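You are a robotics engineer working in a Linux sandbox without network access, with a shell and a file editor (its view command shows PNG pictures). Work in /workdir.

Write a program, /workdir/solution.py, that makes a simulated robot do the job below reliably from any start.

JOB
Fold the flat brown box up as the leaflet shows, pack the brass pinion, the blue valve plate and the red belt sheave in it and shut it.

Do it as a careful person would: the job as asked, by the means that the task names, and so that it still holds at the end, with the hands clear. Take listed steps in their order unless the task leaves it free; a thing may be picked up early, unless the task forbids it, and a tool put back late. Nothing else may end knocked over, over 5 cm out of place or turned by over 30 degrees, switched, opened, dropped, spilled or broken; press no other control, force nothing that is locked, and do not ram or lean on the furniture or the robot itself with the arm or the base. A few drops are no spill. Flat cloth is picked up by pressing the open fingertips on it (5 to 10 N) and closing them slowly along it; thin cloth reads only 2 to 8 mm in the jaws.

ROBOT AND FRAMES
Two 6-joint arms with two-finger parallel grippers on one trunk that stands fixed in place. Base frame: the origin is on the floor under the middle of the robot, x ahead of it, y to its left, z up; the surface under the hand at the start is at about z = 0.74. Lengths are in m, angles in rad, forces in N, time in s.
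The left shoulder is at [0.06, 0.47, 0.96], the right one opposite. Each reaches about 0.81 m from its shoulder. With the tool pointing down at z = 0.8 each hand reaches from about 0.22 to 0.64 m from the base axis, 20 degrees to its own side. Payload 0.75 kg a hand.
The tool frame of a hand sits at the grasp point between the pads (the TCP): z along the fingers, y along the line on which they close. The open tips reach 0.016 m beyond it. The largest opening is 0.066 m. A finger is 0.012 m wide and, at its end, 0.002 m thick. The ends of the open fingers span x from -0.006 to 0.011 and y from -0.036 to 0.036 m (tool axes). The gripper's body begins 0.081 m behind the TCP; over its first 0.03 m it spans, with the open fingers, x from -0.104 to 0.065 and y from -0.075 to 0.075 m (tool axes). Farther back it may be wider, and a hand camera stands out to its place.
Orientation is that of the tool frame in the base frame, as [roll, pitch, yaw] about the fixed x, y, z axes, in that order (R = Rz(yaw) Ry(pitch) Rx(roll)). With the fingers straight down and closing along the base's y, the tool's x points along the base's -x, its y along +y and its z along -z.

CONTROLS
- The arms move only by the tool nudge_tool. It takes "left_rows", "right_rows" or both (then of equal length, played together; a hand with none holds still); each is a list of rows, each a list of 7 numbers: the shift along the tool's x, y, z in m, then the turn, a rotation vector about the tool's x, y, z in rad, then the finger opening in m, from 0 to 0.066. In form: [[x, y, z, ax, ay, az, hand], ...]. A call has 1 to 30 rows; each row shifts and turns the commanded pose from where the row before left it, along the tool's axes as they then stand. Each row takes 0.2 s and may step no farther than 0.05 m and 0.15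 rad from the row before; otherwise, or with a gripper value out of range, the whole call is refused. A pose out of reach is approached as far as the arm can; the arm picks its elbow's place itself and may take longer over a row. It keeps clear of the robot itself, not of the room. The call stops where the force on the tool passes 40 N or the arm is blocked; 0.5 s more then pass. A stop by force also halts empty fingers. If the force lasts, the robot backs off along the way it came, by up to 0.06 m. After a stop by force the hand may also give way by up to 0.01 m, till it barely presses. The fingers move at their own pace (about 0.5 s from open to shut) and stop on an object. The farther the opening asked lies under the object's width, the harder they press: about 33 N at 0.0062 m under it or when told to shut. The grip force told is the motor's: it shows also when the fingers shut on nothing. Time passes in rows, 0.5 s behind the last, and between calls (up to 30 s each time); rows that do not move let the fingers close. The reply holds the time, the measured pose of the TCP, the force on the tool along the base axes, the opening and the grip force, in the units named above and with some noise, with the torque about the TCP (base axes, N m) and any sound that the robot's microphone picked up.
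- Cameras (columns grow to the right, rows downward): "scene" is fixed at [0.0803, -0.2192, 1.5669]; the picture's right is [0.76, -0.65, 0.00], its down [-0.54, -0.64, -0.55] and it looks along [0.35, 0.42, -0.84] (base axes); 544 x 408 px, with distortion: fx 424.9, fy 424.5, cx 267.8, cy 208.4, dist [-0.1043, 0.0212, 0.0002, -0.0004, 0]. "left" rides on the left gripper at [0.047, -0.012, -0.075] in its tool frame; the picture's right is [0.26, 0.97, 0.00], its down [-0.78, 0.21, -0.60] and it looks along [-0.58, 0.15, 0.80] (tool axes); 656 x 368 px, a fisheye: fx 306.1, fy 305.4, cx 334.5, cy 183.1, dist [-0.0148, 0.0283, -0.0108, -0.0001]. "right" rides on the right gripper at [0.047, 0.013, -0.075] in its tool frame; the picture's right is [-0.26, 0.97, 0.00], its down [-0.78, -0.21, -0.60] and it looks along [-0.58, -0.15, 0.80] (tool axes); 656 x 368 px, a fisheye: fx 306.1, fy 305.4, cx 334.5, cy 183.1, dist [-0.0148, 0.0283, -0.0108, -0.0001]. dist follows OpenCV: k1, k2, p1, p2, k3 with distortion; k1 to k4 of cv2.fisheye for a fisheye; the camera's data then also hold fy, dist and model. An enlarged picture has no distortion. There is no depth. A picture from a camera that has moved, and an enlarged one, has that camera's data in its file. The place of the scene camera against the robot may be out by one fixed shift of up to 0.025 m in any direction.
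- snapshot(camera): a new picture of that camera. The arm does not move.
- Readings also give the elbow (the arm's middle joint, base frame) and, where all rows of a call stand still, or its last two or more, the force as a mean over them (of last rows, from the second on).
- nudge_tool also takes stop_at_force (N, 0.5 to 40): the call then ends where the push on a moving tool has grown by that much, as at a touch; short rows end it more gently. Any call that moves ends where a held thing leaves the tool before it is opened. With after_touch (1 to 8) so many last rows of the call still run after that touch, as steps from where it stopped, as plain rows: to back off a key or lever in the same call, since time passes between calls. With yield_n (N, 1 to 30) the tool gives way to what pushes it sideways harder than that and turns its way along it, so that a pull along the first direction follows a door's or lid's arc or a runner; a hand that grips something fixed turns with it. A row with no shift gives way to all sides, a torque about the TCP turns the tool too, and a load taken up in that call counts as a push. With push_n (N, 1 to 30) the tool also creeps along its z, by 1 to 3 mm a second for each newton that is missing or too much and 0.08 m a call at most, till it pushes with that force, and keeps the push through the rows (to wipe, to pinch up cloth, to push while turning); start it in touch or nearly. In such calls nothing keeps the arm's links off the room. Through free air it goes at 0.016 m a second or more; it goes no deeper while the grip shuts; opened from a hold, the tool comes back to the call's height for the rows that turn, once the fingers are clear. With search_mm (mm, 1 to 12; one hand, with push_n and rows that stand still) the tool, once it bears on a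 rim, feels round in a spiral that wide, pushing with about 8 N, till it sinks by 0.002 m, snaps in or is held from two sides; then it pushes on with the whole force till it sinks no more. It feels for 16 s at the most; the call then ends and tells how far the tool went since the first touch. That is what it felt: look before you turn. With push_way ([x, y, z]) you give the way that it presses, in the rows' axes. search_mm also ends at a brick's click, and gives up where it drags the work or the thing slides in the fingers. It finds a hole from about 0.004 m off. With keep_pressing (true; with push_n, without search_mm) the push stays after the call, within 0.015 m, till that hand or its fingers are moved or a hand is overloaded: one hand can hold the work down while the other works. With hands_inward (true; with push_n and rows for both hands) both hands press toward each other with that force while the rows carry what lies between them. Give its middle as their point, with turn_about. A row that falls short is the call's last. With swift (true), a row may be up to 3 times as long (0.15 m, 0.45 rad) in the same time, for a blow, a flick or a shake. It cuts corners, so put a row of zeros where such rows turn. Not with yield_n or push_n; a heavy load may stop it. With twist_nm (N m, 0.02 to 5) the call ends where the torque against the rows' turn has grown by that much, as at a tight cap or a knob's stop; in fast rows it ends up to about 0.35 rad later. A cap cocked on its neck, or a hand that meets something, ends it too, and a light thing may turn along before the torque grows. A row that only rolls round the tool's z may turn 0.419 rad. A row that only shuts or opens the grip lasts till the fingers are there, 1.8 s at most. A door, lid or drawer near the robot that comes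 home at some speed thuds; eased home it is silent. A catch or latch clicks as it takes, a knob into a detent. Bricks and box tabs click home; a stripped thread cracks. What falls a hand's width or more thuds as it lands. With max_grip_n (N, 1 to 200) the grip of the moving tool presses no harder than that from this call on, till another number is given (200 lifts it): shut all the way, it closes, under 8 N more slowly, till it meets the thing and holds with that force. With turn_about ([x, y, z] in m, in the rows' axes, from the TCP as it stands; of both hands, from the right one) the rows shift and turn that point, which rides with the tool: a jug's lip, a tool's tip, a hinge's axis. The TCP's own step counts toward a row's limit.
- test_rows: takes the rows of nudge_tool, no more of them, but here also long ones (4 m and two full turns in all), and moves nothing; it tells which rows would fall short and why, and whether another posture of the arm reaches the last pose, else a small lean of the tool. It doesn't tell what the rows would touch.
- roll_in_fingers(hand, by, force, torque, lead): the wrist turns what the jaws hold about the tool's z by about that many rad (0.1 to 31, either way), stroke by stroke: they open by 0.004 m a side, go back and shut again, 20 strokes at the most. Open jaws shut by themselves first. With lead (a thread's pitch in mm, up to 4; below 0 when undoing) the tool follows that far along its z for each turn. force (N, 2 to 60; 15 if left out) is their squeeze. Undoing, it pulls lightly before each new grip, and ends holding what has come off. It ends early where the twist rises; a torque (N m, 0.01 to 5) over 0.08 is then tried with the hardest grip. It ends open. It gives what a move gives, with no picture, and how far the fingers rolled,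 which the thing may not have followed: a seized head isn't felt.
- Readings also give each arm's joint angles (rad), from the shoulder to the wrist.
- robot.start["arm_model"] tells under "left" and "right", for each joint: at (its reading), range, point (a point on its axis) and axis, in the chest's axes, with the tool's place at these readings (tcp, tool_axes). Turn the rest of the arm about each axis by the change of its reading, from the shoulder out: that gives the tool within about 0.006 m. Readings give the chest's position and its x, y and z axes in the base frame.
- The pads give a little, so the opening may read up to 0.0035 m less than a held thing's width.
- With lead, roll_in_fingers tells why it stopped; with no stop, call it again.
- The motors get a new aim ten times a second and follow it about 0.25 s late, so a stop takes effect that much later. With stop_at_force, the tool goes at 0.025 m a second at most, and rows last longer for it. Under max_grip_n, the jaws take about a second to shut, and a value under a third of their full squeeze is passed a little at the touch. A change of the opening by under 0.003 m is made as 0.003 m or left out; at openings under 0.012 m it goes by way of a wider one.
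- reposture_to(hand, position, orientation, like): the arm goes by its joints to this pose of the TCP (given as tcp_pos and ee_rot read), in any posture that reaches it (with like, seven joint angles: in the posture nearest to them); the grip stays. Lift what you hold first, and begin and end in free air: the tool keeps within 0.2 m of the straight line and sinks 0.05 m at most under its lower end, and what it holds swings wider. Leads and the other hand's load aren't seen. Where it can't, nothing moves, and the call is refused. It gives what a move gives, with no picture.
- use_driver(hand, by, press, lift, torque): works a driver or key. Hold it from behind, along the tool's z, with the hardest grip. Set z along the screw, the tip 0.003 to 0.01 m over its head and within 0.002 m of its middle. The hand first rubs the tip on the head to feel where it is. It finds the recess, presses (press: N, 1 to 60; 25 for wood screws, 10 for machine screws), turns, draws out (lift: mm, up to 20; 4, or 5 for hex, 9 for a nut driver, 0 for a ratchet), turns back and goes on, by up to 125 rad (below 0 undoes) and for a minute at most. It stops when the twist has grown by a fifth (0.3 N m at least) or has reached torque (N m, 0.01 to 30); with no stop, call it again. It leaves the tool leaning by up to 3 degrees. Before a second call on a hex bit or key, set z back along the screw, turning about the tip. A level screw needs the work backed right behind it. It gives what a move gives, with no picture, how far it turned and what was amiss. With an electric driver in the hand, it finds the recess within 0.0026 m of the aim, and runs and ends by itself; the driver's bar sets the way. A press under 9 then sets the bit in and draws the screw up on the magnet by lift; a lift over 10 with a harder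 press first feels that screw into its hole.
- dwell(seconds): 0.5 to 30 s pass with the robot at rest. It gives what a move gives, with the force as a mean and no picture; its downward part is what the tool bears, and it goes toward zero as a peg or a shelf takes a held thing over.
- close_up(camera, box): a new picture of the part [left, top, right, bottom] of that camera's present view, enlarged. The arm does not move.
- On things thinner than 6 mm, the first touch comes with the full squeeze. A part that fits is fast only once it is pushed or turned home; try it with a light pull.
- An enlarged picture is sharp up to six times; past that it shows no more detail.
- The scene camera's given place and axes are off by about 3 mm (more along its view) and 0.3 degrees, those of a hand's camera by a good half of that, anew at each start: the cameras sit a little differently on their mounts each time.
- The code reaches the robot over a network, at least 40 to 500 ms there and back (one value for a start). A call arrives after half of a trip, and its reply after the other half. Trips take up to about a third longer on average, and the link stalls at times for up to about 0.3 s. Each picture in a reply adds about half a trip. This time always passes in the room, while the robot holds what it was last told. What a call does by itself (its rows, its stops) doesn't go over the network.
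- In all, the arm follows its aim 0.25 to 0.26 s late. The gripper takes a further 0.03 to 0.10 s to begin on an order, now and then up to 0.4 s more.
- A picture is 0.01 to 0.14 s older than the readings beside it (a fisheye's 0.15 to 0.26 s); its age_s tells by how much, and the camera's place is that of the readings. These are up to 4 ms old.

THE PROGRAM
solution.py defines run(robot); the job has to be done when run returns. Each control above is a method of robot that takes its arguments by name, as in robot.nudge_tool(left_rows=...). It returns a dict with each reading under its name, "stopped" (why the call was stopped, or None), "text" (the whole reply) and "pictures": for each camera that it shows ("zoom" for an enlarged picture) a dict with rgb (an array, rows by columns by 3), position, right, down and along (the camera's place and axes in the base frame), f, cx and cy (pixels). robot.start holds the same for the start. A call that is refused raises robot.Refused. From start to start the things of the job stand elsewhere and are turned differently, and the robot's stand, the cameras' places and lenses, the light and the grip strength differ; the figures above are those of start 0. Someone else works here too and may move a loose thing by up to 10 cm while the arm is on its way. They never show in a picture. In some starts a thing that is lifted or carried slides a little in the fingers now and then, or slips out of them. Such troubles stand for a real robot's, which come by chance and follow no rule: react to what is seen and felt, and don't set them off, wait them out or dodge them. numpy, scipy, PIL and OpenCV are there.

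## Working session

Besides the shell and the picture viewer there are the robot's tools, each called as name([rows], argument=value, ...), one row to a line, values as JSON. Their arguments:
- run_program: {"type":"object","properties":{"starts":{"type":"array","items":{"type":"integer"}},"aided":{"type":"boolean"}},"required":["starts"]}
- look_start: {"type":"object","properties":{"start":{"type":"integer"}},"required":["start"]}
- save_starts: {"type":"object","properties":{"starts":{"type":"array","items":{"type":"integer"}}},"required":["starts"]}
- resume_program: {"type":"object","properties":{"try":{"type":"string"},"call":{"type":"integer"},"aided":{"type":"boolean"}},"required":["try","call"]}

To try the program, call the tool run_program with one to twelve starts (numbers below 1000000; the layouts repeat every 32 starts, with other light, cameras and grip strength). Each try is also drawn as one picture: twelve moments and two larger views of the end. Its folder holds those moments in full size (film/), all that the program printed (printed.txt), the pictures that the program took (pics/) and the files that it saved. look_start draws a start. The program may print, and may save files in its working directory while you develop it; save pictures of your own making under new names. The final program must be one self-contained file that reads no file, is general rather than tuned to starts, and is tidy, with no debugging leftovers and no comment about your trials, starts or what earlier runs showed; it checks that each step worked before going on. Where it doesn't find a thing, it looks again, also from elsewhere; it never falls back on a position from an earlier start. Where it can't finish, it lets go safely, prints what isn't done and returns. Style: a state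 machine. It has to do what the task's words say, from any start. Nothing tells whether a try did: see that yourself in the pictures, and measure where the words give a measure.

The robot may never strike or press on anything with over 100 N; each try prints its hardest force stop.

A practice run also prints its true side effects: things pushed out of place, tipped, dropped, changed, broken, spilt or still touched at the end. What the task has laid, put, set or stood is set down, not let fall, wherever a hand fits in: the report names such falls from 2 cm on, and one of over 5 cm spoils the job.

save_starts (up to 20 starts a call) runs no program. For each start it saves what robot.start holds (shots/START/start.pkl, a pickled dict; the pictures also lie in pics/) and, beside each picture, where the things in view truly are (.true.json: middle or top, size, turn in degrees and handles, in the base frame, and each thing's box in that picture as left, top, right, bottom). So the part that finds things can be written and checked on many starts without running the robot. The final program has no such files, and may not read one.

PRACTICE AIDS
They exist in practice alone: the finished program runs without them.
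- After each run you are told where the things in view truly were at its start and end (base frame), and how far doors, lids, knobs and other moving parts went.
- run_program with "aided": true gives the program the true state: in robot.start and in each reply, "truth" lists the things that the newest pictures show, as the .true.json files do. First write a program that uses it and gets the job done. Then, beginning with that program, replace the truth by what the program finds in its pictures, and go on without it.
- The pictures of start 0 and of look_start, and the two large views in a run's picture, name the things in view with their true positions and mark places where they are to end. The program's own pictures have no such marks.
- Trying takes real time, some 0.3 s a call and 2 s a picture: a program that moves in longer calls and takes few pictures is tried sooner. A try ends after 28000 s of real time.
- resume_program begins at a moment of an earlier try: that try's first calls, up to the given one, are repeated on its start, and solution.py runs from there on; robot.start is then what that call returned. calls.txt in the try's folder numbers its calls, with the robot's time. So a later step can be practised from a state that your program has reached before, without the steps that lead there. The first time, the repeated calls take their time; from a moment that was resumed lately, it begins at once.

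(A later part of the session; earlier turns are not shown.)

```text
fS=89 nS=89 fFE=90 nFE=90 fBE=93 nBE=89 FW=89 WT=89 IW=90 BW=87 L=94 fW=95 nW=94 FL=86 real 883

start 162: the program ran to its end; ended at 771 s after 338 calls; force stops 0; side effects: none; picture: runs/126_start162/film.png
truly, at the start (base frame, m): flat brown box middle [0.41, 0.209, 0.741], turned 17.0 degrees; brass pinion middle [0.513, -0.178, 0.749], turned -158.0 degrees; flat brown box inside top [0.409, 0.21, 0.743], turned 17.0 degrees; blue valve plate middle [0.365, -0.1, 0.749], turned 62.0 degrees; red belt sheave middle [0.365, -0.229, 0.749], turned 7.0 degrees; flat brown box left front ear middle [0.33, 0.078, 0.741], turned to -0.0 degrees (shut 90.0, open 0.0); flat brown box left side middle [0.3, 0.175, 0.741], turned to 0.0 degrees (shut 90.0, open 0.0); flat brown box inner wall middle [0.453, 0.064, 0.741], turned to 0.0 degrees (shut 90.0, open 0.0); flat brown box left back ear middle [0.272, 0.27, 0.741], turned to 0.0 degrees (shut 90.0, open 0.0); flat brown box front wall middle [0.438, 0.114, 0.741], turned to -0.0 degrees (shut 90.0, open 0.0); flat brown box wall top middle [0.446, 0.089, 0.741], turned to -0.0 degrees (shut 90.0, open 0.0); flat brown box back wall middle [0.381, 0.303, 0.741], turned to -0.0 degrees (shut 90.0, open 0.0); flat brown box left lid wing middle [0.253, 0.366, 0.741], turned to 0.0 degrees (shut 90.0, open 0.0); flat brown box right front ear middle [0.548, 0.144, 0.741], turned to -0.0 degrees (shut 90.0, open 0.0); flat brown box right side middle [0.519, 0.242, 0.741], turned to 0.0 degrees (shut 90.0, open 0.0); flat brown box lid middle [0.353, 0.393, 0.741], turned to -0.0 degrees (shut 90.0, open 0.0)
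truly, at the end (base frame, m): flat brown box middle [0.395, -0.012, 0.741], turned 0.0 degrees; flat brown box wall top middle [0.395, -0.086, 0.786], turned to 91.6 degrees (shut 90.0, open 0.0); flat brown box front wall middle [0.395, -0.089, 0.764], turned to 89.4 degrees (shut 90.0, open 0.0); flat brown box lid flap middle [0.395, -0.078, 0.769], turned to 86.9 degrees (shut 90.0, open 0.0); flat brown box inner wall middle [0.395, -0.082, 0.764], turned to 87.5 degrees (shut 90.0, open 0.0); flat brown box lid middle [0.395, -0.005, 0.787], turned to 92.6 degrees (shut 90.0, open 0.0); flat brown box left lid wing middle [0.31, -0.008, 0.77], turned to 95.0 degrees (shut 90.0, open 0.0); flat brown box left side middle [0.304, -0.012, 0.764], turned to 91.0 degrees (shut 90.0, open 0.0); flat brown box right side middle [0.486, -0.013, 0.764], turned to 91.5 degrees (shut 90.0, open 0.0); flat brown box back wall middle [0.396, 0.065, 0.764], turned to 87.3 degrees (shut 90.0, open 0.0)
truly, parts that move: flat brown box left front ear turns from 90 (shut) to 0 (open) degrees: -0 at the start, -50.3 to 131.3 on the way, 89.6 at the end; flat brown box left side turns from 90 (shut) to 0 (open) degrees: 0 at the start, 0 to 152.4 on the way, 91 at the end; flat brown box inner wall turns from 90 (shut) to 0 (open) degrees: 0 at the start, 0 to 107.2 on the way, 87.5 at the end; flat brown box left back ear turns from 90 (shut) to 0 (open) degrees: 0 at the start, -50.3 to 139.5 on the way, 89.6 at the end; flat brown box front wall turns from 90 (shut) to 0 (open) degrees: -0 at the start, -0 to 89.8 on the way, 89.4 at the end; flat brown box wall top turns from 90 (shut) to 0 (open) degrees: -0 at the start, -0.1 to 92 on the way, 91.6 at the end; flat brown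 box back wall turns from 90 (shut) to 0 (open) degrees: -0 at the start, -0.1 to 90.6 on the way, 87.3 at the end; flat brown box left lid wing turns from 90 (shut) to 0 (open) degrees: 0 at the start, 0 to 164.9 on the way, 95 at the end
Trying to shut the lid: the flap has been bent back
The box is folded, packed and shut.
fS=92 nS=91 fFE=90 nFE=90 fBE=93 nBE=90 FW=89 WT=92 IW=88 BW=87 L=93 fW=95 nW=95 FL=87 real 1002

start 164: the program ran to its end; ended at 465 s after 191 calls; force stops 0; side effects: none; picture: runs/126_start164/film.png
truly, at the start (base frame, m): flat brown box middle [0.392, 0.004, 0.741], turned -28.0 degrees; brass pinion middle [0.326, -0.302, 0.749], turned 19.0 degrees; flat brown box inside top [0.393, 0.006, 0.743], turned -28.0 degrees; blue valve plate middle [0.509, -0.22, 0.749], turned -106.0 degrees; red belt sheave middle [0.583, -0.29, 0.749], turned -176.0 degrees; flat brown box left front ear middle [0.244, -0.031, 0.741], turned to -0.0 degrees (shut 90.0, open 0.0); flat brown box left side middle [0.292, 0.058, 0.741], turned to 0.0 degrees (shut 90.0, open 0.0); flat brown box front wall middle [0.345, -0.083, 0.741], turned to -0.0 degrees (shut 90.0, open 0.0); flat brown box wall top middle [0.333, -0.106, 0.741], turned to -0.0 degrees (shut 90.0, open 0.0); flat brown box inner wall middle [0.321, -0.128, 0.741], turned to 0.0 degrees (shut 90.0, open 0.0); flat brown box left back ear middle [0.339, 0.145, 0.741], turned to 0.0 degrees (shut 90.0, open 0.0); flat brown box back wall middle [0.44, 0.091, 0.741], turned to -0.0 degrees (shut 90.0, open 0.0); flat brown box right front ear middle [0.444, -0.14, 0.741], turned to -0.0 degrees (shut 90.0, open 0.0); flat brown box right side middle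 [0.493, -0.05, 0.741], turned to 0.0 degrees (shut 90.0, open 0.0); flat brown box left lid wing middle [0.394, 0.226, 0.741], turned to 0.0 degrees (shut 90.0, open 0.0); flat brown box right back ear middle [0.54, 0.036, 0.741], turned to 0.0 degrees (shut 90.0, open 0.0)
truly, at the end (base frame, m): flat brown box middle [0.381, 0.042, 0.742], turned 0.0 degrees; brass pinion middle [0.326, -0.302, 0.749], turned 19.0 degrees; flat brown box inside top [0.381, 0.044, 0.743], turned 0.0 degrees; blue valve plate middle [0.509, -0.22, 0.749], turned -106.0 degrees; red belt sheave middle [0.583, -0.29, 0.749], turned -176.0 degrees; flat brown box inner wall middle [0.38, -0.066, 0.804], turned to 19.9 degrees (shut 90.0, open 0.0); flat brown box lid flap middle [0.383, 0.325, 0.742], turned to 0.0 degrees (shut 90.0, open 0.0); flat brown box wall top middle [0.38, -0.065, 0.779], turned to 20.0 degrees (shut 90.0, open 0.0); flat brown box lid middle [0.382, 0.235, 0.742], turned to -0.0 degrees (shut 90.0, open 0.0); flat brown box left lid wing middle [0.278, 0.239, 0.742], turned to 0.1 degrees (shut 90.0, open 0.0); flat brown box front wall middle [0.38, -0.049, 0.759], turned to 49.6 degrees (shut 90.0, open 0.0); flat brown box right lid wing middle [0.486, 0.238, 0.742], turned to 0.1 degrees (shut 90.0, open 0.0); flat brown box left front ear middle [0.316, -0.03, 0.765], turned to 90.4 degrees (shut 90.0, open 0.0); flat brown box right front ear middle [0.444, -0.031, 0.766], turned to 90.4 degrees (shut 90.0, open 0.0); flat brown box back wall middle [0.381, 0.141, 0.742], turned to -0.0 degrees (shut 90.0, open 0.0); flat brown box left back ear middle [0.314, 0.116, 0.765], turned to 89.1 degrees (shut 90.0, open 0.0)
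truly, parts that move: flat brown box left front ear turns from 90 (shut) to 0 (open) degrees: -0 at the start, -29 to 130.7 on the way, 90.4 at the end; flat brown box left side turns from 90 (shut) to 0 (open) degrees: 0 at the start, 0 to 146.9 on the way, 88.1 at the end; flat brown box front wall turns from 90 (shut) to 0 (open) degrees: -0 at the start, -0 to 87.4 on the way, 49.6 at the end; flat brown box wall top turns from 90 (shut) to 0 (open) degrees: -0 at the start, -1.7 to 66.9 on the way, 20 at the end; flat brown box inner wall turns from 90 (shut) to 0 (open) degrees: 0 at the start, 0 to 52.5 on the way, 19.9 at the end; flat brown box left back ear turns from 90 (shut) to 0 (open) degrees: 0 at the start, -28.9 to 131.6 on the way, 89.1 at the end; flat brown box back wall turns from 90 (shut) to 0 (open) degrees: -0 at the start, -0 to 0.1 on the way, -0 at the end; flat brown box right front ear turns from 90 (shut) to 0 (open) degrees: -0 at the start, -35.6 to 133.4 on the way, 90.4 at the end
Trying to roll the front wall over the ears: the front wall has sprung back
Trying to roll the front wall over the ears: the front wall has sprung back
Trying to roll the front wall over the ears: the front wall has sprung back
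Trying to roll the front wall over the ears: the front wall has sprung back
Not done: roll the front wall over the ears, raise the back wall, pack the three parts, fold the lid's far wing, fold the lid's near wing, fold the lid's flap, shut the l
fS=87 nS=88 fFE=90 nFE=90 fBE=88 nBE=89 FW=50 WT=20 IW=20 BW=-0 L=-0 fW=0 nW=0 FL=0 real 571

start 165: the program ran to its end; ended at 732 s after 331 calls; force stops 0; side effects: none; picture: runs/126_start165/film.png
truly, at the start (base frame, m): flat brown box middle [0.503, 0.198, 0.741], turned 3.0 degrees; brass pinion middle [0.339, -0.046, 0.749], turned -150.0 degrees; flat brown box inside top [0.503, 0.2, 0.743], turned 3.0 degrees; blue valve plate middle [0.48, -0.083, 0.749], turned -146.0 degrees; red belt sheave middle [0.397, -0.179, 0.749], turned -103.0 degrees; flat brown box left side middle [0.389, 0.193, 0.741], turned to 0.0 degrees (shut 90.0, open 0.0); flat brown box left front ear middle [0.394, 0.091, 0.741], turned to -0.0 degrees (shut 90.0, open 0.0); flat brown box left back ear middle [0.384, 0.292, 0.741], turned to 0.0 degrees (shut 90.0, open 0.0); flat brown box front wall middle [0.507, 0.099, 0.741], turned to -0.0 degrees (shut 90.0, open 0.0); flat brown box wall top middle [0.509, 0.073, 0.741], turned to -0.0 degrees (shut 90.0, open 0.0); flat brown box inner wall middle [0.51, 0.048, 0.741], turned to 0.0 degrees (shut 90.0, open 0.0); flat brown box back wall middle [0.498, 0.298, 0.741], turned to -0.0 degrees (shut 90.0, open 0.0); flat brown box left lid wing middle [0.389, 0.389, 0.741], turned to 0.0 degrees (shut 90.0, open 0.0); flat brown box right side middle [0.617, 0.204, 0.741], turned to 0.0 degrees (shut 90.0, open 0.0); flat brown box right front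 ear middle [0.621, 0.102, 0.741], turned to -0.0 degrees (shut 90.0, open 0.0); flat brown box lid middle [0.494, 0.392, 0.741], turned to 0.0 degrees (shut 90.0, open 0.0)
truly, at the end (base frame, m): flat brown box middle [0.393, -0.015, 0.741], turned -1.0 degrees; flat brown box wall top middle [0.393, -0.088, 0.787], turned to 88.1 degrees (shut 90.0, open 0.0); flat brown box front wall middle [0.393, -0.092, 0.764], turned to 89.4 degrees (shut 90.0, open 0.0); flat brown box inner wall middle [0.393, -0.084, 0.765], turned to 91.0 degrees (shut 90.0, open 0.0); flat brown box lid flap middle [0.393, -0.08, 0.766], turned to 86.1 degrees (shut 90.0, open 0.0); flat brown box lid middle [0.394, -0.008, 0.786], turned to 93.5 degrees (shut 90.0, open 0.0); flat brown box left lid wing middle [0.308, -0.01, 0.768], turned to 95.7 degrees (shut 90.0, open 0.0); flat brown box left side middle [0.303, -0.014, 0.764], turned to 91.4 degrees (shut 90.0, open 0.0); flat brown box right side middle [0.484, -0.016, 0.764], turned to 91.6 degrees (shut 90.0, open 0.0); flat brown box back wall middle [0.394, 0.063, 0.764], turned to 87.3 degrees (shut 90.0, open 0.0); leaflet middle [0.746, 0.208, 0.873], turned -85.0 degrees
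truly, parts that move: flat brown box left side turns from 90 (shut) to 0 (open) degrees: 0 at the start, 0 to 152.4 on the way, 91.4 at the end; flat brown box left front ear turns from 90 (shut) to 0 (open) degrees: -0 at the start, -50.2 to 142.9 on the way, 89.6 at the end; flat brown box left back ear turns from 90 (shut) to 0 (open) degrees: 0 at the start, -50.2 to 140.5 on the way, 89.4 at the end; flat brown box front wall turns from 90 (shut) to 0 (open) degrees: -0 at the start, -0 to 89.8 on the way, 89.4 at the end; flat brown box wall top turns from 90 (shut) to 0 (open) degrees: -0 at the start, -0.1 to 97.5 on the way, 88.1 at the end; flat brown box inner wall turns from 90 (shut) to 0 (open) degrees: 0 at the start, 0 to 108 on the way, 91 at the end; flat brown box back wall turns from 90 (shut) to 0 (open) degrees: -0 at the start, -0.1 to 90.6 on the way, 87.3 at the end; flat brown box left lid wing turns from 90 (shut) to 0 (open) degrees: 0 at the start, 0 to 166.1 on the way, 95.7 at the end
The box is folded, packed and shut.
fS=92 nS=91 fFE=90 nFE=90 fBE=90 nBE=89 FW=89 WT=88 IW=91 BW=87 L=94 fW=96 nW=96 FL=86 real 933

start 166: the program ran to its end; ended at 435 s after 223 calls; force stops 1, the hardest at 40 N; side effects: none; picture: runs/126_start166/film.png
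truly, at the start (base frame, m): flat brown box middle [0.382, 0.317, 0.741], turned 2.0 degrees; brass pinion middle [0.418, 0.002, 0.749], turned 59.0 degrees; flat brown box inside top [0.382, 0.319, 0.743], turned 2.0 degrees; blue valve plate middle [0.515, 0.026, 0.749], turned 59.0 degrees; red belt sheave middle [0.465, -0.183, 0.749], turned -172.0 degrees; flat brown box front wall middle [0.386, 0.218, 0.741], turned to -0.0 degrees (shut 90.0, open 0.0); flat brown box right side middle [0.497, 0.321, 0.741], turned to 0.0 degrees (shut 90.0, open 0.0); flat brown box wall top middle [0.387, 0.192, 0.741], turned to -0.0 degrees (shut 90.0, open 0.0); flat brown box back wall middle [0.379, 0.417, 0.741], turned to -0.0 degrees (shut 90.0, open 0.0); flat brown box right front ear middle [0.5, 0.22, 0.741], turned to -0.0 degrees (shut 90.0, open 0.0); flat brown box left side middle [0.268, 0.313, 0.741], turned to 0.0 degrees (shut 90.0, open 0.0); flat brown box inner wall middle [0.388, 0.167, 0.741], turned to 0.0 degrees (shut 90.0, open 0.0); flat brown box right back ear middle [0.493, 0.42, 0.741], turned to 0.0 degrees (shut 90.0, open 0.0); flat brown box left front ear middle [0.272, 0.212, 0.741], turned to -0.0 degrees (shut 90.0, open 0.0); flat brown box left back ear middle [0.265, 0.412, 0.741], turned to 0.0 degrees (shut 90.0, open 0.0); flat brown box lid middle [0.376, 0.511, 0.741], turned to 0.0 degrees (shut 90.0, open 0.0)
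truly, at the end (base frame, m): flat brown box middle [0.387, 0.043, 0.742], turned 0.0 degrees; brass pinion middle [0.372, -0.231, 0.749], turned 44.0 degrees; flat brown box inside top [0.387, 0.044, 0.743], turned 0.0 degrees; blue valve plate middle [0.597, -0.09, 0.749], turned 35.0 degrees; red belt sheave middle [0.482, -0.271, 0.749], turned -172.0 degrees; flat brown box lid flap middle [0.387, 0.326, 0.742], turned to 0.0 degrees (shut 90.0, open 0.0); flat brown box inner wall middle [0.387, -0.064, 0.805], turned to 1.5 degrees (shut 90.0, open 0.0); flat brown box lid middle [0.387, 0.236, 0.742], turned to -0.0 degrees (shut 90.0, open 0.0); flat brown box wall top middle [0.387, -0.063, 0.78], turned to 34.7 degrees (shut 90.0, open 0.0); flat brown box left lid wing middle [0.283, 0.239, 0.742], turned to 0.1 degrees (shut 90.0, open 0.0); flat brown box right lid wing middle [0.491, 0.239, 0.742], turned to 0.1 degrees (shut 90.0, open 0.0); flat brown box front wall middle [0.387, -0.048, 0.759], turned to 50.9 degrees (shut 90.0, open 0.0); flat brown box left front ear middle [0.323, -0.029, 0.764], turned to 92.4 degrees (shut 90.0, open 0.0); flat brown box right front ear middle [0.449, -0.03, 0.763], turned to 90.6 degrees (shut 90.0, open 0.0); flat brown box back wall middle [0.387, 0.142, 0.742], turned to 0.0 degrees (shut 90.0, open 0.0); flat brown box left back ear middle [0.321, 0.116, 0.764], turned to 89.2 degrees (shut 90.0, open 0.0)
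truly, parts that move: flat brown box front wall turns from 90 (shut) to 0 (open) degrees: -0 at the start, -0 to 89.8 on the way, 50.9 at the end; flat brown box right side turns from 90 (shut) to 0 (open) degrees: 0 at the start, 0 to 149.1 on the way, 91.3 at the end; flat brown box wall top turns from 90 (shut) to 0 (open) degrees: -0 at the start, -0.1 to 97.7 on the way, 34.7 at the end; flat brown box back wall turns from 90 (shut) to 0 (open) degrees: -0 at the start, -0 to 0.1 on the way, 0 at the end; flat brown box right front ear turns from 90 (shut) to 0 (open) degrees: -0 at the start, -36.8 to 132.7 on the way, 90.6 at the end; flat brown box left side turns from 90 (shut) to 0 (open) degrees: 0 at the start, 0 to 150.2 on the way, 89.3 at the end; flat brown box inner wall turns from 90 (shut) to 0 (open) degrees: 0 at the start, -3.3 to 15.2 on the way, 1.5 at the end; flat brown box right back ear turns from 90 (shut) to 0 (open) degrees: 0 at the start, -36.8 to 125.2 on the way, 95.9 at the end
Trying to roll the front wall over the ears: a move was cut short: stopped in row 16 (right hand): the force on the tool passed its limit at 40 N (the readings are from a
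Trying to roll the front wall over the ears: the front wall has sprung back
Trying to roll the front wall over the ears: the front wall has sprung back
Trying to roll the front wall over the ears: the front wall has sprung back
Not done: roll the front wall over the ears, raise the back wall, pack the three parts, fold the lid's far wing, fold the lid's near wing, fold the lid's flap, shut the l
fS=91 nS=89 fFE=91 nFE=92 fBE=96 nBE=89 FW=51 WT=35 IW=2 BW=0 L=-0 fW=0 nW=0 FL=0 real 555

start 167: the program ran to its end; ended at 628 s after 311 calls; force stops 0; side effects: none; picture: runs/126_start167/film.png
truly, at the start (base frame, m): flat brown box middle [0.348, 0.102, 0.741], turned 3.0 degrees; brass pinion middle [0.541, -0.043, 0.749], turned 1.0 degrees; flat brown box inside top [0.348, 0.104, 0.743], turned 3.0 degrees; blue valve plate middle [0.525, -0.208, 0.749], turned -43.0 degrees; red belt sheave middle [0.427, -0.156, 0.749], turned -140.0 degrees; flat brown box inner wall middle [0.357, -0.048, 0.741], turned to 0.0 degrees (shut 90.0, open 0.0); flat brown box back wall middle [0.342, 0.201, 0.741], turned to -0.0 degrees (shut 90.0, open 0.0); flat brown box left side middle [0.234, 0.096, 0.741], turned to 0.0 degrees (shut 90.0, open 0.0); flat brown box wall top middle [0.355, -0.023, 0.741], turned to -0.0 degrees (shut 90.0, open 0.0); flat brown box front wall middle [0.354, 0.003, 0.741], turned to -0.0 degrees (shut 90.0, open 0.0); flat brown box right side middle [0.462, 0.109, 0.741], turned to 0.0 degrees (shut 90.0, open 0.0); flat brown box left back ear middle [0.229, 0.194, 0.741], turned to 0.0 degrees (shut 90.0, open 0.0); flat brown box right back ear middle [0.456, 0.207, 0.741], turned to 0.0 degrees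 (shut 90.0, open 0.0); flat brown box left front ear middle [0.24, -0.006, 0.741], turned to -0.0 degrees (shut 90.0, open 0.0); flat brown box right front ear middle [0.468, 0.007, 0.741], turned to -0.0 degrees (shut 90.0, open 0.0); flat brown box lid middle [0.337, 0.295, 0.741], turned to 0.0 degrees (shut 90.0, open 0.0)
truly, at the end (base frame, m): flat brown box middle [0.393, -0.018, 0.741], turned -1.0 degrees; flat brown box wall top middle [0.392, -0.091, 0.787], turned to 89.8 degrees (shut 90.0, open 0.0); flat brown box front wall middle [0.392, -0.095, 0.764], turned to 89.3 degrees (shut 90.0, open 0.0); flat brown box inner wall middle [0.392, -0.088, 0.764], turned to 89.3 degrees (shut 90.0, open 0.0); flat brown box lid flap middle [0.392, -0.083, 0.766], turned to 86.0 degrees (shut 90.0, open 0.0); flat brown box lid middle [0.393, -0.011, 0.785], turned to 93.6 degrees (shut 90.0, open 0.0); flat brown box left lid wing middle [0.307, -0.013, 0.768], turned to 95.9 degrees (shut 90.0, open 0.0); flat brown box left side middle [0.301, -0.017, 0.764], turned to 89.3 degrees (shut 90.0, open 0.0); flat brown box right side middle [0.484, -0.019, 0.764], turned to 91.5 degrees (shut 90.0, open 0.0); flat brown box back wall middle [0.393, 0.06, 0.764], turned to 87.3 degrees (shut 90.0, open 0.0); leaflet middle [0.758, 0.151, 0.873], turned -85.0 degrees
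truly, parts that move: flat brown box inner wall turns from 90 (shut) to 0 (open) degrees: 0 at the start, -0.6 to 108.8 on the way, 89.3 at the end; flat brown box back wall turns from 90 (shut) to 0 (open) degrees: -0 at the start, -0.1 to 90.6 on the way, 87.3 at the end; flat brown box left side turns from 90 (shut) to 0 (open) degrees: 0 at the start, 0 to 148.5 on the way, 89.3 at the end; flat brown box wall top turns from 90 (shut) to 0 (open) degrees: -0 at the start, -0.1 to 98.2 on the way, 89.8 at the end; flat brown box front wall turns from 90 (shut) to 0 (open) degrees: -0 at the start, -0 to 89.8 on the way, 89.3 at the end; flat brown box right side turns from 90 (shut) to 0 (open) degrees: 0 at the start, 0 to 147.9 on the way, 91.5 at the end; flat brown box left back ear turns from 90 (shut) to 0 (open) degrees: 0 at the start, -35.5 to 138 on the way, 89.4 at the end; flat brown box right back ear turns from 90 (shut) to 0 (open) degrees: 0 at the start, -33.5 to 121.5 on the way, 89.8 at the end
Carrying the blue valve plate: a move was cut short: stopped in row 6 (right hand): the held thing left the tool; the commanded pose is now the measured one
The box is folded, packed and shut.
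fS=92 nS=89 fFE=90 nFE=90 fBE=90 nBE=89 FW=89 WT=90 IW=89 BW=87 L=94 fW=94 nW=96 FL=86 real 842

start 169: the program ran to its end; ended at 634 s after 300 calls; force stops 0; side effects: none; picture: runs/126_start169/film.png
truly, at the start (base frame, m): flat brown box middle [0.439, 0.175, 0.741], turned -11.0 degrees; brass pinion middle [0.44, -0.144, 0.749], turned -84.0 degrees; flat brown box inside top [0.439, 0.176, 0.743], turned -11.0 degrees; blue valve plate middle [0.35, -0.117, 0.749], turned 0.0 degrees; red belt sheave middle [0.468, -0.302, 0.749], turned 81.0 degrees; flat brown box left side middle [0.327, 0.196, 0.741], turned to 0.0 degrees (shut 90.0, open 0.0); flat brown box left back ear middle [0.346, 0.293, 0.741], turned to 0.0 degrees (shut 90.0, open 0.0); flat brown box left front ear middle [0.308, 0.096, 0.741], turned to -0.0 degrees (shut 90.0, open 0.0); flat brown box back wall middle [0.458, 0.272, 0.741], turned to -0.0 degrees (shut 90.0, open 0.0); flat brown box front wall middle [0.42, 0.077, 0.741], turned to -0.0 degrees (shut 90.0, open 0.0); flat brown box wall top middle [0.415, 0.052, 0.741], turned to -0.0 degrees (shut 90.0, open 0.0); flat brown box inner wall middle [0.41, 0.027, 0.741], turned to 0.0 degrees (shut 90.0, open 0.0); flat brown box right side middle [0.551, 0.153, 0.741], turned to 0.0 degrees (shut 90.0, open 0.0); flat brown box left lid wing middle [0.374, 0.387, 0.741], turned to 0.0 degrees (shut 90.0, open 0.0); flat brown box lid middle [0.475, 0.364, 0.741], turned to 0.0 degrees (shut 90.0, open 0.0); flat brown box right back ear middle [0.569, 0.25, 0.741], turned to 0.0 degrees (shut 90.0, open 0.0)
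truly, at the end (base frame, m): flat brown box middle [0.395, -0.014, 0.741], turned -1.0 degrees; flat brown box wall top middle [0.394, -0.088, 0.787], turned to 83.9 degrees (shut 90.0, open 0.0); flat brown box front wall middle [0.394, -0.091, 0.764], turned to 89.4 degrees (shut 90.0, open 0.0); flat brown box inner wall middle [0.394, -0.084, 0.765], turned to 95.2 degrees (shut 90.0, open 0.0); flat brown box lid flap middle [0.394, -0.079, 0.767], turned to 86.4 degrees (shut 90.0, open 0.0); flat brown box lid middle [0.395, -0.007, 0.786], turned to 93.2 degrees (shut 90.0, open 0.0); flat brown box left lid wing middle [0.309, -0.009, 0.769], turned to 93.6 degrees (shut 90.0, open 0.0); flat brown box left side middle [0.303, -0.013, 0.764], turned to 89.2 degrees (shut 90.0, open 0.0); flat brown box right side middle [0.487, -0.015, 0.764], turned to 89.2 degrees (shut 90.0, open 0.0); flat brown box back wall middle [0.396, 0.063, 0.764], turned to 87.3 degrees (shut 90.0, open 0.0); leaflet middle [0.723, 0.22, 0.873], turned -90.0 degrees
truly, parts that move: flat brown box left side turns from 90 (shut) to 0 (open) degrees: 0 at the start, 0 to 149 on the way, 89.2 at the end; flat brown box left back ear turns from 90 (shut) to 0 (open) degrees: 0 at the start, -37.8 to 129.1 on the way, 89.6 at the end; flat brown box left front ear turns from 90 (shut) to 0 (open) degrees: -0 at the start, -37.9 to 139.6 on the way, 89.6 at the end; flat brown box back wall turns from 90 (shut) to 0 (open) degrees: -0 at the start, -0.1 to 90.6 on the way, 87.3 at the end; flat brown box front wall turns from 90 (shut) to 0 (open) degrees: -0 at the start, -0 to 89.6 on the way, 89.4 at the end; flat brown box wall top turns from 90 (shut) to 0 (open) degrees: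 -0 at the start, -0.1 to 94.5 on the way, 83.9 at the end; flat brown box inner wall turns from 90 (shut) to 0 (open) degrees: 0 at the start, -0.5 to 100.6 on the way, 95.2 at the end; flat brown box right side turns from 90 (shut) to 0 (open) degrees: 0 at the start, 0 to 150 on the way, 89.2 at the end
The box is folded, packed and shut.
fS=89 nS=89 fFE=90 nFE=90 fBE=90 nBE=90 FW=89 WT=84 IW=95 BW=87 L=93 fW=95 nW=94 FL=86 real 856

start 170: the program ran to its end; ended at 751 s after 309 calls; force stops 0; side effects: none; picture: runs/126_start170/film.png
truly, at the start (base frame, m): flat brown box middle [0.387, 0.083, 0.741], turned -37.0 degrees; brass pinion middle [0.284, -0.095, 0.749], turned 175.0 degrees; flat brown box inside top [0.388, 0.085, 0.743], turned -37.0 degrees; blue valve plate middle [0.391, -0.317, 0.749], turned -6.0 degrees; red belt sheave middle [0.551, -0.123, 0.749], turned -70.0 degrees; flat brown box right front ear middle [0.417, -0.066, 0.741], turned to -0.0 degrees (shut 90.0, open 0.0); flat brown box inner wall middle [0.297, -0.037, 0.741], turned to 0.0 degrees (shut 90.0, open 0.0); flat brown box wall top middle [0.312, -0.017, 0.741], turned to -0.0 degrees (shut 90.0, open 0.0); flat brown box front wall middle [0.327, 0.004, 0.741], turned to -0.0 degrees (shut 90.0, open 0.0); flat brown box left side middle [0.295, 0.152, 0.741], turned to 0.0 degrees (shut 90.0, open 0.0); flat brown box left front ear middle [0.235, 0.07, 0.741], turned to -0.0 degrees (shut 90.0, open 0.0); flat brown box right side middle [0.478, 0.015, 0.741], turned to 0.0 degrees (shut 90.0, open 0.0); flat brown box left back ear middle [0.355, 0.231, 0.741], turned to 0.0 degrees (shut 90.0, open 0.0); flat brown box back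 wall middle [0.446, 0.163, 0.741], turned to -0.0 degrees (shut 90.0, open 0.0); flat brown box left lid wing middle [0.421, 0.303, 0.741], turned to 0.0 degrees (shut 90.0, open 0.0); flat brown box right back ear middle [0.537, 0.094, 0.741], turned to 0.0 degrees (shut 90.0, open 0.0)
truly, at the end (base frame, m): flat brown box middle [0.396, -0.012, 0.741], turned -1.0 degrees; flat brown box wall top middle [0.395, -0.086, 0.787], turned to 84.2 degrees (shut 90.0, open 0.0); flat brown box front wall middle [0.395, -0.089, 0.764], turned to 89.4 degrees (shut 90.0, open 0.0); flat brown box inner wall middle [0.395, -0.082, 0.765], turned to 94.8 degrees (shut 90.0, open 0.0); flat brown box lid flap middle [0.395, -0.077, 0.764], turned to 85.5 degrees (shut 90.0, open 0.0); flat brown box lid middle [0.396, -0.005, 0.784], turned to 94.1 degrees (shut 90.0, open 0.0); flat brown box left lid wing middle [0.31, -0.007, 0.767], turned to 95.1 degrees (shut 90.0, open 0.0); flat brown box left side middle [0.305, -0.011, 0.764], turned to 90.4 degrees (shut 90.0, open 0.0); flat brown box right side middle [0.487, -0.013, 0.764], turned to 91.0 degrees (shut 90.0, open 0.0); flat brown box back wall middle [0.397, 0.066, 0.764], turned to 87.5 degrees (shut 90.0, open 0.0); flat brown box left back ear middle [0.331, 0.062, 0.764], turned to 90.2 degrees (shut 90.0, open 0.0); leaflet middle [0.747, 0.219, 0.873], turned -74.0 degrees
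truly, parts that move: flat brown box right front ear turns from 90 (shut) to 0 (open) degrees: -0 at the start, -65.7 to 124.5 on the way, 89.6 at the end; flat brown box inner wall turns from 90 (shut) to 0 (open) degrees: 0 at the start, -0.1 to 101.4 on the way, 94.8 at the end; flat brown box wall top turns from 90 (shut) to 0 (open) degrees: -0 at the start, -0.1 to 96.4 on the way, 84.2 at the end; flat brown box front wall turns from 90 (shut) to 0 (open) degrees: -0 at the start, -0 to 89.6 on the way, 89.4 at the end; flat brown box left side turns from 90 (shut) to 0 (open) degrees: 0 at the start, 0 to 151.1 on the way, 90.4 at the end; flat brown box left front ear turns from 90 (shut) to 0 (open) degrees: -0 at the start, -45.8 to 131.3 on the way, 89.6 at the end; flat brown box right side turns from 90 (shut) to 0 (open) degrees: 0 at the start, 0 to 157.3 on the way, 91 at the end; flat brown box left back ear turns from 90 (shut) to 0 (open) degrees: 0 at the start, -45.8 to 129.4 on the way, 90.2 at the end
The box is folded, packed and shut.
fS=91 nS=90 fFE=90 nFE=90 fBE=95 nBE=90 FW=89 WT=84 IW=95 BW=88 L=94 fW=96 nW=95 FL=86 real 962

start 171: the program ran to its end; ended at 734 s after 318 calls; force stops 0; side effects: none; picture: runs/126_start171/film.png
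truly, at the start (base frame, m): flat brown box middle [0.371, 0.237, 0.741], turned -39.0 degrees; brass pinion middle [0.511, -0.174, 0.749], turned 161.0 degrees; flat brown box inside top [0.372, 0.239, 0.743], turned -39.0 degrees; blue valve plate middle [0.48, -0.252, 0.749], turned -8.0 degrees; red belt sheave middle [0.47, -0.067, 0.749], turned -22.0 degrees; flat brown box front wall middle [0.308, 0.161, 0.741], turned to -0.0 degrees (shut 90.0, open 0.0); flat brown box wall top middle [0.291, 0.141, 0.741], turned to -0.0 degrees (shut 90.0, open 0.0); flat brown box inner wall middle [0.275, 0.121, 0.741], turned to 0.0 degrees (shut 90.0, open 0.0); flat brown box right front ear middle [0.394, 0.086, 0.741], turned to -0.0 degrees (shut 90.0, open 0.0); flat brown box right side middle [0.459, 0.165, 0.741], turned to 0.0 degrees (shut 90.0, open 0.0); flat brown box left front ear middle [0.218, 0.231, 0.741], turned to -0.0 degrees (shut 90.0, open 0.0); flat brown box left side middle [0.282, 0.31, 0.741], turned to 0.0 degrees (shut 90.0, open 0.0); flat brown box back wall middle [0.434, 0.314, 0.741], turned to -0.0 degrees (shut 90.0, open 0.0); flat brown box right back ear middle [0.521, 0.241, 0.741], turned to 0.0 degrees (shut 90.0, open 0.0); flat brown box left back ear middle [0.345, 0.386, 0.741], turned to 0.0 degrees (shut 90.0, open 0.0); flat brown box lid middle [0.493, 0.387, 0.741], turned to 0.0 degrees (shut 90.0, open 0.0)
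truly, at the end (base frame, m): flat brown box middle [0.397, -0.012, 0.741], turned 0.0 degrees; flat brown box wall top middle [0.397, -0.085, 0.787], turned to 83.4 degrees (shut 90.0, open 0.0); flat brown box front wall middle [0.397, -0.089, 0.764], turned to 89.4 degrees (shut 90.0, open 0.0); flat brown box lid flap middle [0.397, -0.077, 0.769], turned to 87.1 degrees (shut 90.0, open 0.0); flat brown box inner wall middle [0.397, -0.082, 0.765], turned to 95.7 degrees (shut 90.0, open 0.0); flat brown box lid middle [0.397, -0.005, 0.787], turned to 92.4 degrees (shut 90.0, open 0.0); flat brown box left lid wing middle [0.312, -0.007, 0.77], turned to 95.4 degrees (shut 90.0, open 0.0); flat brown box left side middle [0.306, -0.011, 0.764], turned to 89.1 degrees (shut 90.0, open 0.0); flat brown box right side middle [0.489, -0.013, 0.764], turned to 90.8 degrees (shut 90.0, open 0.0); flat brown box back wall middle [0.398, 0.066, 0.764], turned to 87.2 degrees (shut 90.0, open 0.0); flat brown box left back ear middle [0.332, 0.062, 0.764], turned to 89.5 degrees (shut 90.0, open 0.0); leaflet middle [0.75, 0.194, 0.873], turned -86.0 degrees
truly, parts that move: flat brown box front wall turns from 90 (shut) to 0 (open) degrees: -0 at the start, -0 to 90.8 on the way, 89.4 at the end; flat brown box wall top turns from 90 (shut) to 0 (open) degrees: -0 at the start, -0.1 to 92.7 on the way, 83.4 at the end; flat brown box inner wall turns from 90 (shut) to 0 (open) degrees: 0 at the start, 0 to 101 on the way, 95.7 at the end; flat brown box right front ear turns from 90 (shut) to 0 (open) degrees: -0 at the start, -46.8 to 127.8 on the way, 89.6 at the end; flat brown box right side turns from 90 (shut) to 0 (open) degrees: 0 at the start, 0 to 151.9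 on the way, 90.8 at the end; flat brown box left front ear turns from 90 (shut) to 0 (open) degrees: -0 at the start, -35.8 to 134.6 on the way, 89.6 at the end; flat brown box left side turns from 90 (shut) to 0 (open) degrees: 0 at the start, 0 to 148.7 on the way, 89.1 at the end; flat brown box back wall turns from 90 (shut) to 0 (open) degrees: -0 at the start, -0.1 to 90.6 on the way, 87.2 at the end
Carrying the blue valve plate: a move was cut short: stopped in row 5 (right hand): the held thing left the tool; the commanded pose is now the measured one
The box is folded, packed and shut.
fS=91 nS=89 fFE=90 nFE=90 fBE=90 nBE=90 FW=89 WT=83 IW=96 BW=87 L=92 fW=95 nW=95 FL=87 real 944

start 172: the program ran to its end; ended at 685 s after 302 calls; force stops 0; side effects: none; picture: runs/126_start172/film.png
truly, at the start (base frame, m): flat brown box middle [0.333, 0.156, 0.741], turned 19.0 degrees; brass pinion middle [0.524, -0.181, 0.749], turned 52.0 degrees; flat brown box inside top [0.333, 0.158, 0.743], turned 19.0 degrees; blue valve plate middle [0.301, -0.077, 0.749], turned -106.0 degrees; red belt sheave middle [0.434, -0.18, 0.749], turned 169.0 degrees; flat brown box front wall middle [0.366, 0.063, 0.741], turned to -0.0 degrees (shut 90.0, open 0.0); flat brown box wall top middle [0.375, 0.038, 0.741], turned to -0.0 degrees (shut 90.0, open 0.0); flat brown box inner wall middle [0.383, 0.014, 0.741], turned to 0.0 degrees (shut 90.0, open 0.0); flat brown box left side middle [0.226, 0.119, 0.741], turned to 0.0 degrees (shut 90.0, open 0.0); flat brown box left front ear middle [0.259, 0.023, 0.741], turned to -0.0 degrees (shut 90.0, open 0.0); flat brown box right side middle [0.441, 0.194, 0.741], turned to 0.0 degrees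 (shut 90.0, open 0.0); flat brown box right front ear middle [0.475, 0.098, 0.741], turned to -0.0 degrees (shut 90.0, open 0.0); flat brown box back wall middle [0.3, 0.25, 0.741], turned to -0.0 degrees (shut 90.0, open 0.0); flat brown box left back ear middle [0.193, 0.212, 0.741], turned to 0.0 degrees (shut 90.0, open 0.0); flat brown box right back ear middle [0.408, 0.287, 0.741], turned to 0.0 degrees (shut 90.0, open 0.0); flat brown box lid middle [0.269, 0.339, 0.741], turned to -0.0 degrees (shut 90.0, open 0.0)
truly, at the end (base frame, m): flat brown box middle [0.391, -0.014, 0.741], turned 0.0 degrees; flat brown box wall top middle [0.391, -0.087, 0.787], turned to 86.3 degrees (shut 90.0, open 0.0); flat brown box front wall middle [0.391, -0.09, 0.764], turned to 89.4 degrees (shut 90.0, open 0.0); flat brown box lid flap middle [0.391, -0.079, 0.768], turned to 86.7 degrees (shut 90.0, open 0.0); flat brown box inner wall middle [0.391, -0.083, 0.765], turned to 92.8 degrees (shut 90.0, open 0.0); flat brown box lid middle [0.391, -0.006, 0.786], turned to 92.8 degrees (shut 90.0, open 0.0); flat brown box left lid wing middle [0.305, -0.009, 0.769], turned to 94.4 degrees (shut 90.0, open 0.0); flat brown box left side middle [0.3, -0.014, 0.764], turned to 91.5 degrees (shut 90.0, open 0.0); flat brown box right side middle [0.482, -0.014, 0.764], turned to 91.6 degrees (shut 90.0, open 0.0); flat brown box back wall middle [0.391, 0.064, 0.764], turned to 87.2 degrees (shut 90.0, open 0.0); leaflet middle [0.709, 0.272, 0.873], turned -86.0 degrees
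truly, parts that move: flat brown box front wall turns from 90 (shut) to 0 (open) degrees: -0 at the start, -0 to 89.6 on the way, 89.4 at the end; flat brown box wall top turns from 90 (shut) to 0 (open) degrees: -0 at the start, -0.1 to 93.1 on the way, 86.3 at the end; flat brown box inner wall turns from 90 (shut) to 0 (open) degrees: 0 at the start, 0 to 100.1 on the way, 92.8 at the end; flat brown box left side turns from 90 (shut) to 0 (open) degrees: 0 at the start, 0 to 152.7 on the way, 91.5 at the end; flat brown box left front ear turns from 90 (shut) to 0 (open) degrees: -0 at the start, -51.5 to 131.7 on the way, 89.6 at the end; flat brown box right side turns from 90 (shut) to 0 (open) degrees: 0 at the start, 0 to 156.6 on the way, 91.6 at the end; flat brown box right front ear turns from 90 (shut) to 0 (open) degrees: -0 at the start, -62.4 to 132 on the way, 89.6 at the end; flat brown box back wall turns from 90 (shut) to 0 (open) degrees: -0 at the start, -0 to 90.6 on the way, 87.2 at the end
The box is folded, packed and shut.
fS=92 nS=92 fFE=90 nFE=90 fBE=94 nBE=92 FW=89 WT=86 IW=93 BW=87 L=93 fW=92 nW=94 FL=87 real 888
```

```bash
cd /workdir && for s in 164 166; do awk '/FRONT_WALL/,/BACK_WALL/' runs/126_start$s/log.txt | head -26 | cut -c1-150; echo ====; done; for d in runs/126_start*; do echo -n "${d#runs/126_start} "; grep -E "topped" $d/log.txt | head -1| cut -c1-130; done
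```

```text
## call 108 FRONT_WALL real 302
   drag l -25 F[-0. -4. 24.] z-1
look 113 [365, 58, 116] m0.00 t=245 d[ 5 -4]-1 @[0.378, 0.044]0 nFE=90/90
look 118 [375, 60, 149] m0.00 t=260 d[ 5 -3]-1 @[0.378, 0.044]0 fS=87/88 nS=88/86
look 123 [356, 61, 130] m0.00 t=272 d[ 5 -3]0 @[0.378, 0.044]-1 WT=8/8 IW=2/1
   topped fS=91 nS=91 fFE=95 nFE=95 fBE=88 nBE=89 FW=70 WT=67 IW=52 @=[0.378, 0.044]0 | r [0 -73 39] e[0 -2 0] F[-6 -7 13] g34.2
   rolled fS=87 nS=88 fFE=90 nFE=90 FW=72 WT=39 IW=22 | r [2 -74 12] e[2 -9 -10] F[-8 -14  4] g26.6
   HALT stopped in row 2 (right hand): the held  [('left', [-2.0, 3.0, 2.0], 0.0), ('right', [3.0, 3.0, -0.0], 23.0)]
   seated FW=85 WT=5 IW=9 | r [4 -77 10] e[4 -4 0] F[-4 -8 1] g2.2
look 132 [363, 62, 120] m0.01 t=299 d[ 6 -4]-1 @[0.378, 0.045]0 FW=45/44 WT=28/27(3) IW=20/22(3)
!! Trying to roll the front wall over the ears: the front wall has sprung back
look 137 [453, 421, 431] m0.00 t=310 d[ 6 -4]-1 @[0.378, 0.045]0 WT=28/12 IW=20/37
## call 137 FRONT_WALL real 396
look 142 [341, 60, 226] m0.00 t=324 d[ 5 -3]-1 @[0.379, 0.044]0 WT=28/15 IW=20/33
   topped FW=57 WT=33 IW=24 | r [-4 -81 25] e[-4 -10 -14] F[-6 -8 2] g29.2
   rolled FW=75 WT=31 | r [0 -72 14] e[0 -7 -8] F[-8 -12  1] g26.3
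   seated FW=87 WT=0 IW=12 | r [3 -78  9] e[3 -5 -1] F[-7 -13  8] g2.2
look 150 [326, 61, 115] m0.01 t=350 d[ 5 -4]-1 @[0.379, 0.045]0 FW=48/47 WT=23/24(3) IW=20/20(3)
!! Trying to roll the front wall over the ears: the front wall has sprung back
look 155 [409, 434, 426] m0.00 t=360 d[ 6 -3]-1 @[0.379, 0.044]0 WT=23/10 IW=20/34
## call 155 FRONT_WALL real 455
look 160 [297, 62, 235] m0.00 t=376 d[ 5 -3]-1 @[0.38, 0.044]0 WT=23/12 IW=20/31
   topped FW=57 WT=28 IW=24 | r [-5 -81 23] e[-5 -9 -16] F[-7 -8 2] g28.8
   rolled FW=74 | r [-1 -73 12] e[-1 -8 -10] F[-7 -10  2] g25.9
   seated FW=87 WT=-2 IW=13 | r [3 -78  9] e[3 -5 -1] F[-9 -14  8] g2.2
look 168 [323, 60, 114] m0.00 t=401 d[ 5 -3]-1 @[0.38, 0.044]0 WT=21/23(3) IW=20/19(3)
====
## call 145 FRONT_WALL real 322
   drag l -25 F[ 5. -4. 24.] z0
look 150 [392, 78, 101] m0.02 t=256 d[2 0]1 @[0.383, 0.038]-1 fBE=96/95
look 155 [327, 99, 148] m0.01 t=269 d[1 0]1 @[0.383, 0.038]-1 fS=92/92 nS=90/89
look 160 [336, 102, 124] m0.01 t=279 d[1 0]1 @[0.383, 0.038]-1 WT=16/18(3)
   topped nS=92 fFE=91 nFE=96 fBE=96 nBE=89 FW=90 WT=98 IW=11 @=[0.383, 0.038]-1 | r [-2 -72 36] e[-2 -1 -3] F[-7 -7 11] g28.9
!! Trying to roll the front wall over the ears: a move was cut short: stopped in row 16 (right hand): the force on the tool passed its limit at 40 N (
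look 168 [359, 415, 398] m0.01 t=302 d[1 0]-0 @[0.384, 0.056]0 nS=92/89 FW=48/48 WT=52/41(4) IW=3/16(4)
## call 168 FRONT_WALL real 390
   drag l -25 F[ 4. -2. 28.] z-0
look 174 [367, 100, 281] m0.02 t=316 d[2 0]0 @[0.385, 0.043]0 nS=90/89 WT=52/36 IW=3/21
   topped nS=90 nFE=92 FW=56 WT=52 IW=2 @=[0.385, 0.043]0 | r [-6 -82 23] e[-6 -10 -16] F[-6 -8 2] g28.9
   rolled FW=75 | r [-2 -71 13] e[-2 -6 -9] F[-8 -10  1] g26.7
   seated FW=87 WT=14 IW=-3 | r [1 -77  9] e[1 -4 -1] F[-7 -12  7] g2.2
look 182 [361, 102, 109] m0.02 t=338 d[2 0]-0 @[0.385, 0.043]0 fFE=91/91 FW=50/51 WT=38/28(3) IW=2/11(3)
!! Trying to roll the front wall over the ears: the front wall has sprung back
look 187 [355, 412, 464] m0.00 t=347 d[1 1]-0 @[0.386, 0.042]0 WT=38/10 IW=2/34
## call 187 FRONT_WALL real 446
look 192 [373, 102, 230] m0.02 t=360 d[2 0]0 @[0.386, 0.042]0 WT=38/21 IW=2/20
   topped FW=60 WT=38 IW=2 | r [-7 -78 24] e[-7 -7 -15] F[-6 -8 1] g28.4
   rolled FW=76 | r [-3 -70 14] e[-3 -5 -8] F[-8 -11  2] g25.9
   seated FW=87 WT=13 IW=-2 | r [1 -76  9] e[1 -3 -2] F[-7 -10  5] g1.9
look 200 [364, 99, 108] m0.02 t=382 d[2 0]0 @[0.386, 0.043]0 WT=35/28(3) IW=1/9(3)
!! Trying to roll the front wall over the ears: the front wall has sprung back
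look 205 [357, 411, 517] m0.00 t=391 d[ 2 -1]0 @[0.386, 0.043]0 WT=35/7 IW=1/32
## call 205 FRONT_WALL real 502
====
161    topped fS=91 nS=91 fFE=94 nFE=94 fBE=94 nBE=90 FW=89 WT=98 IW=11 @=[0.383, 0.04]5 | r [-2 -72 36] e[-2 0 -2] F[-6 -6 10] g29.2
162    topped nS=91 fFE=92 nFE=92 fBE=94 nBE=89 FW=87 WT=80 IW=16 @=[0.384, 0.038]2 | r [-4 -74 43] e[-4 -3 4] F[-12 -15 21] g27.8
164    topped fS=91 nS=91 fFE=95 nFE=95 fBE=88 nBE=89 FW=70 WT=67 IW=52 @=[0.378, 0.044]0 | r [0 -73 39] e[0 -2 0] F[-6 -7 13] g34.2
165    topped nS=91 fFE=92 nFE=92 fBE=96 nBE=91 FW=87 WT=81 IW=15 @=[0.382, 0.037]3 | r [-2 -73 42] e[-2 -2 3] F[-11 -13 19] g28.4
166    topped nS=92 fFE=91 nFE=96 fBE=96 nBE=89 FW=90 WT=98 IW=11 @=[0.383, 0.038]-1 | r [-2 -72 36] e[-2 -1 -3] F[-7 -7 11] g28.9
167 !! Carrying the blue valve plate: a move was cut short: stopped in row 6 (right hand): the held thing left the tool; the commanded
169    topped fS=90 nS=91 fFE=92 nFE=93 fBE=91 nBE=89 FW=85 WT=94 IW=12 @=[0.384, 0.04]-2 | r [1 -73 39] e[1 -1 0] F[-5 -7 13] g28.6
170    topped nS=92 fFE=92 nFE=96 fBE=95 nBE=90 FW=88 WT=96 IW=12 @=[0.382, 0.044]-1 | r [-1 -72 37] e[-1 -1 -2] F[-5 -8 12] g28.4
171    topped fS=91 nS=91 fFE=94 nFE=93 fBE=95 nBE=90 FW=83 WT=93 IW=15 @=[0.384, 0.039]-1 | r [-3 -71 37] e[-3 0 -2] F[-3 -5 11] g28.
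172    topped nS=91 fFE=93 nFE=93 fBE=95 nBE=92 FW=84 WT=93 IW=16 @=[0.379, 0.04]1 | r [0 -73 38] e[0 -2 -1] F[-6 -9 12] g28.8
20    topped nS=91 fFE=92 nFE=93 fBE=95 nBE=90 FW=86 WT=95 IW=13 @=[0.382, 0.034]-2 | r [0 -71 37] e[0 0 -1] F[-7 -9 11] g28.6
3    topped fS=90 nS=90 fFE=91 nFE=91 fBE=92 nBE=90 FW=88 WT=98 IW=13 @=[0.388, 0.036]1 | r [-2 -73 37] e[-2 -1 -2] F[-5 -6 9] g29.3
```

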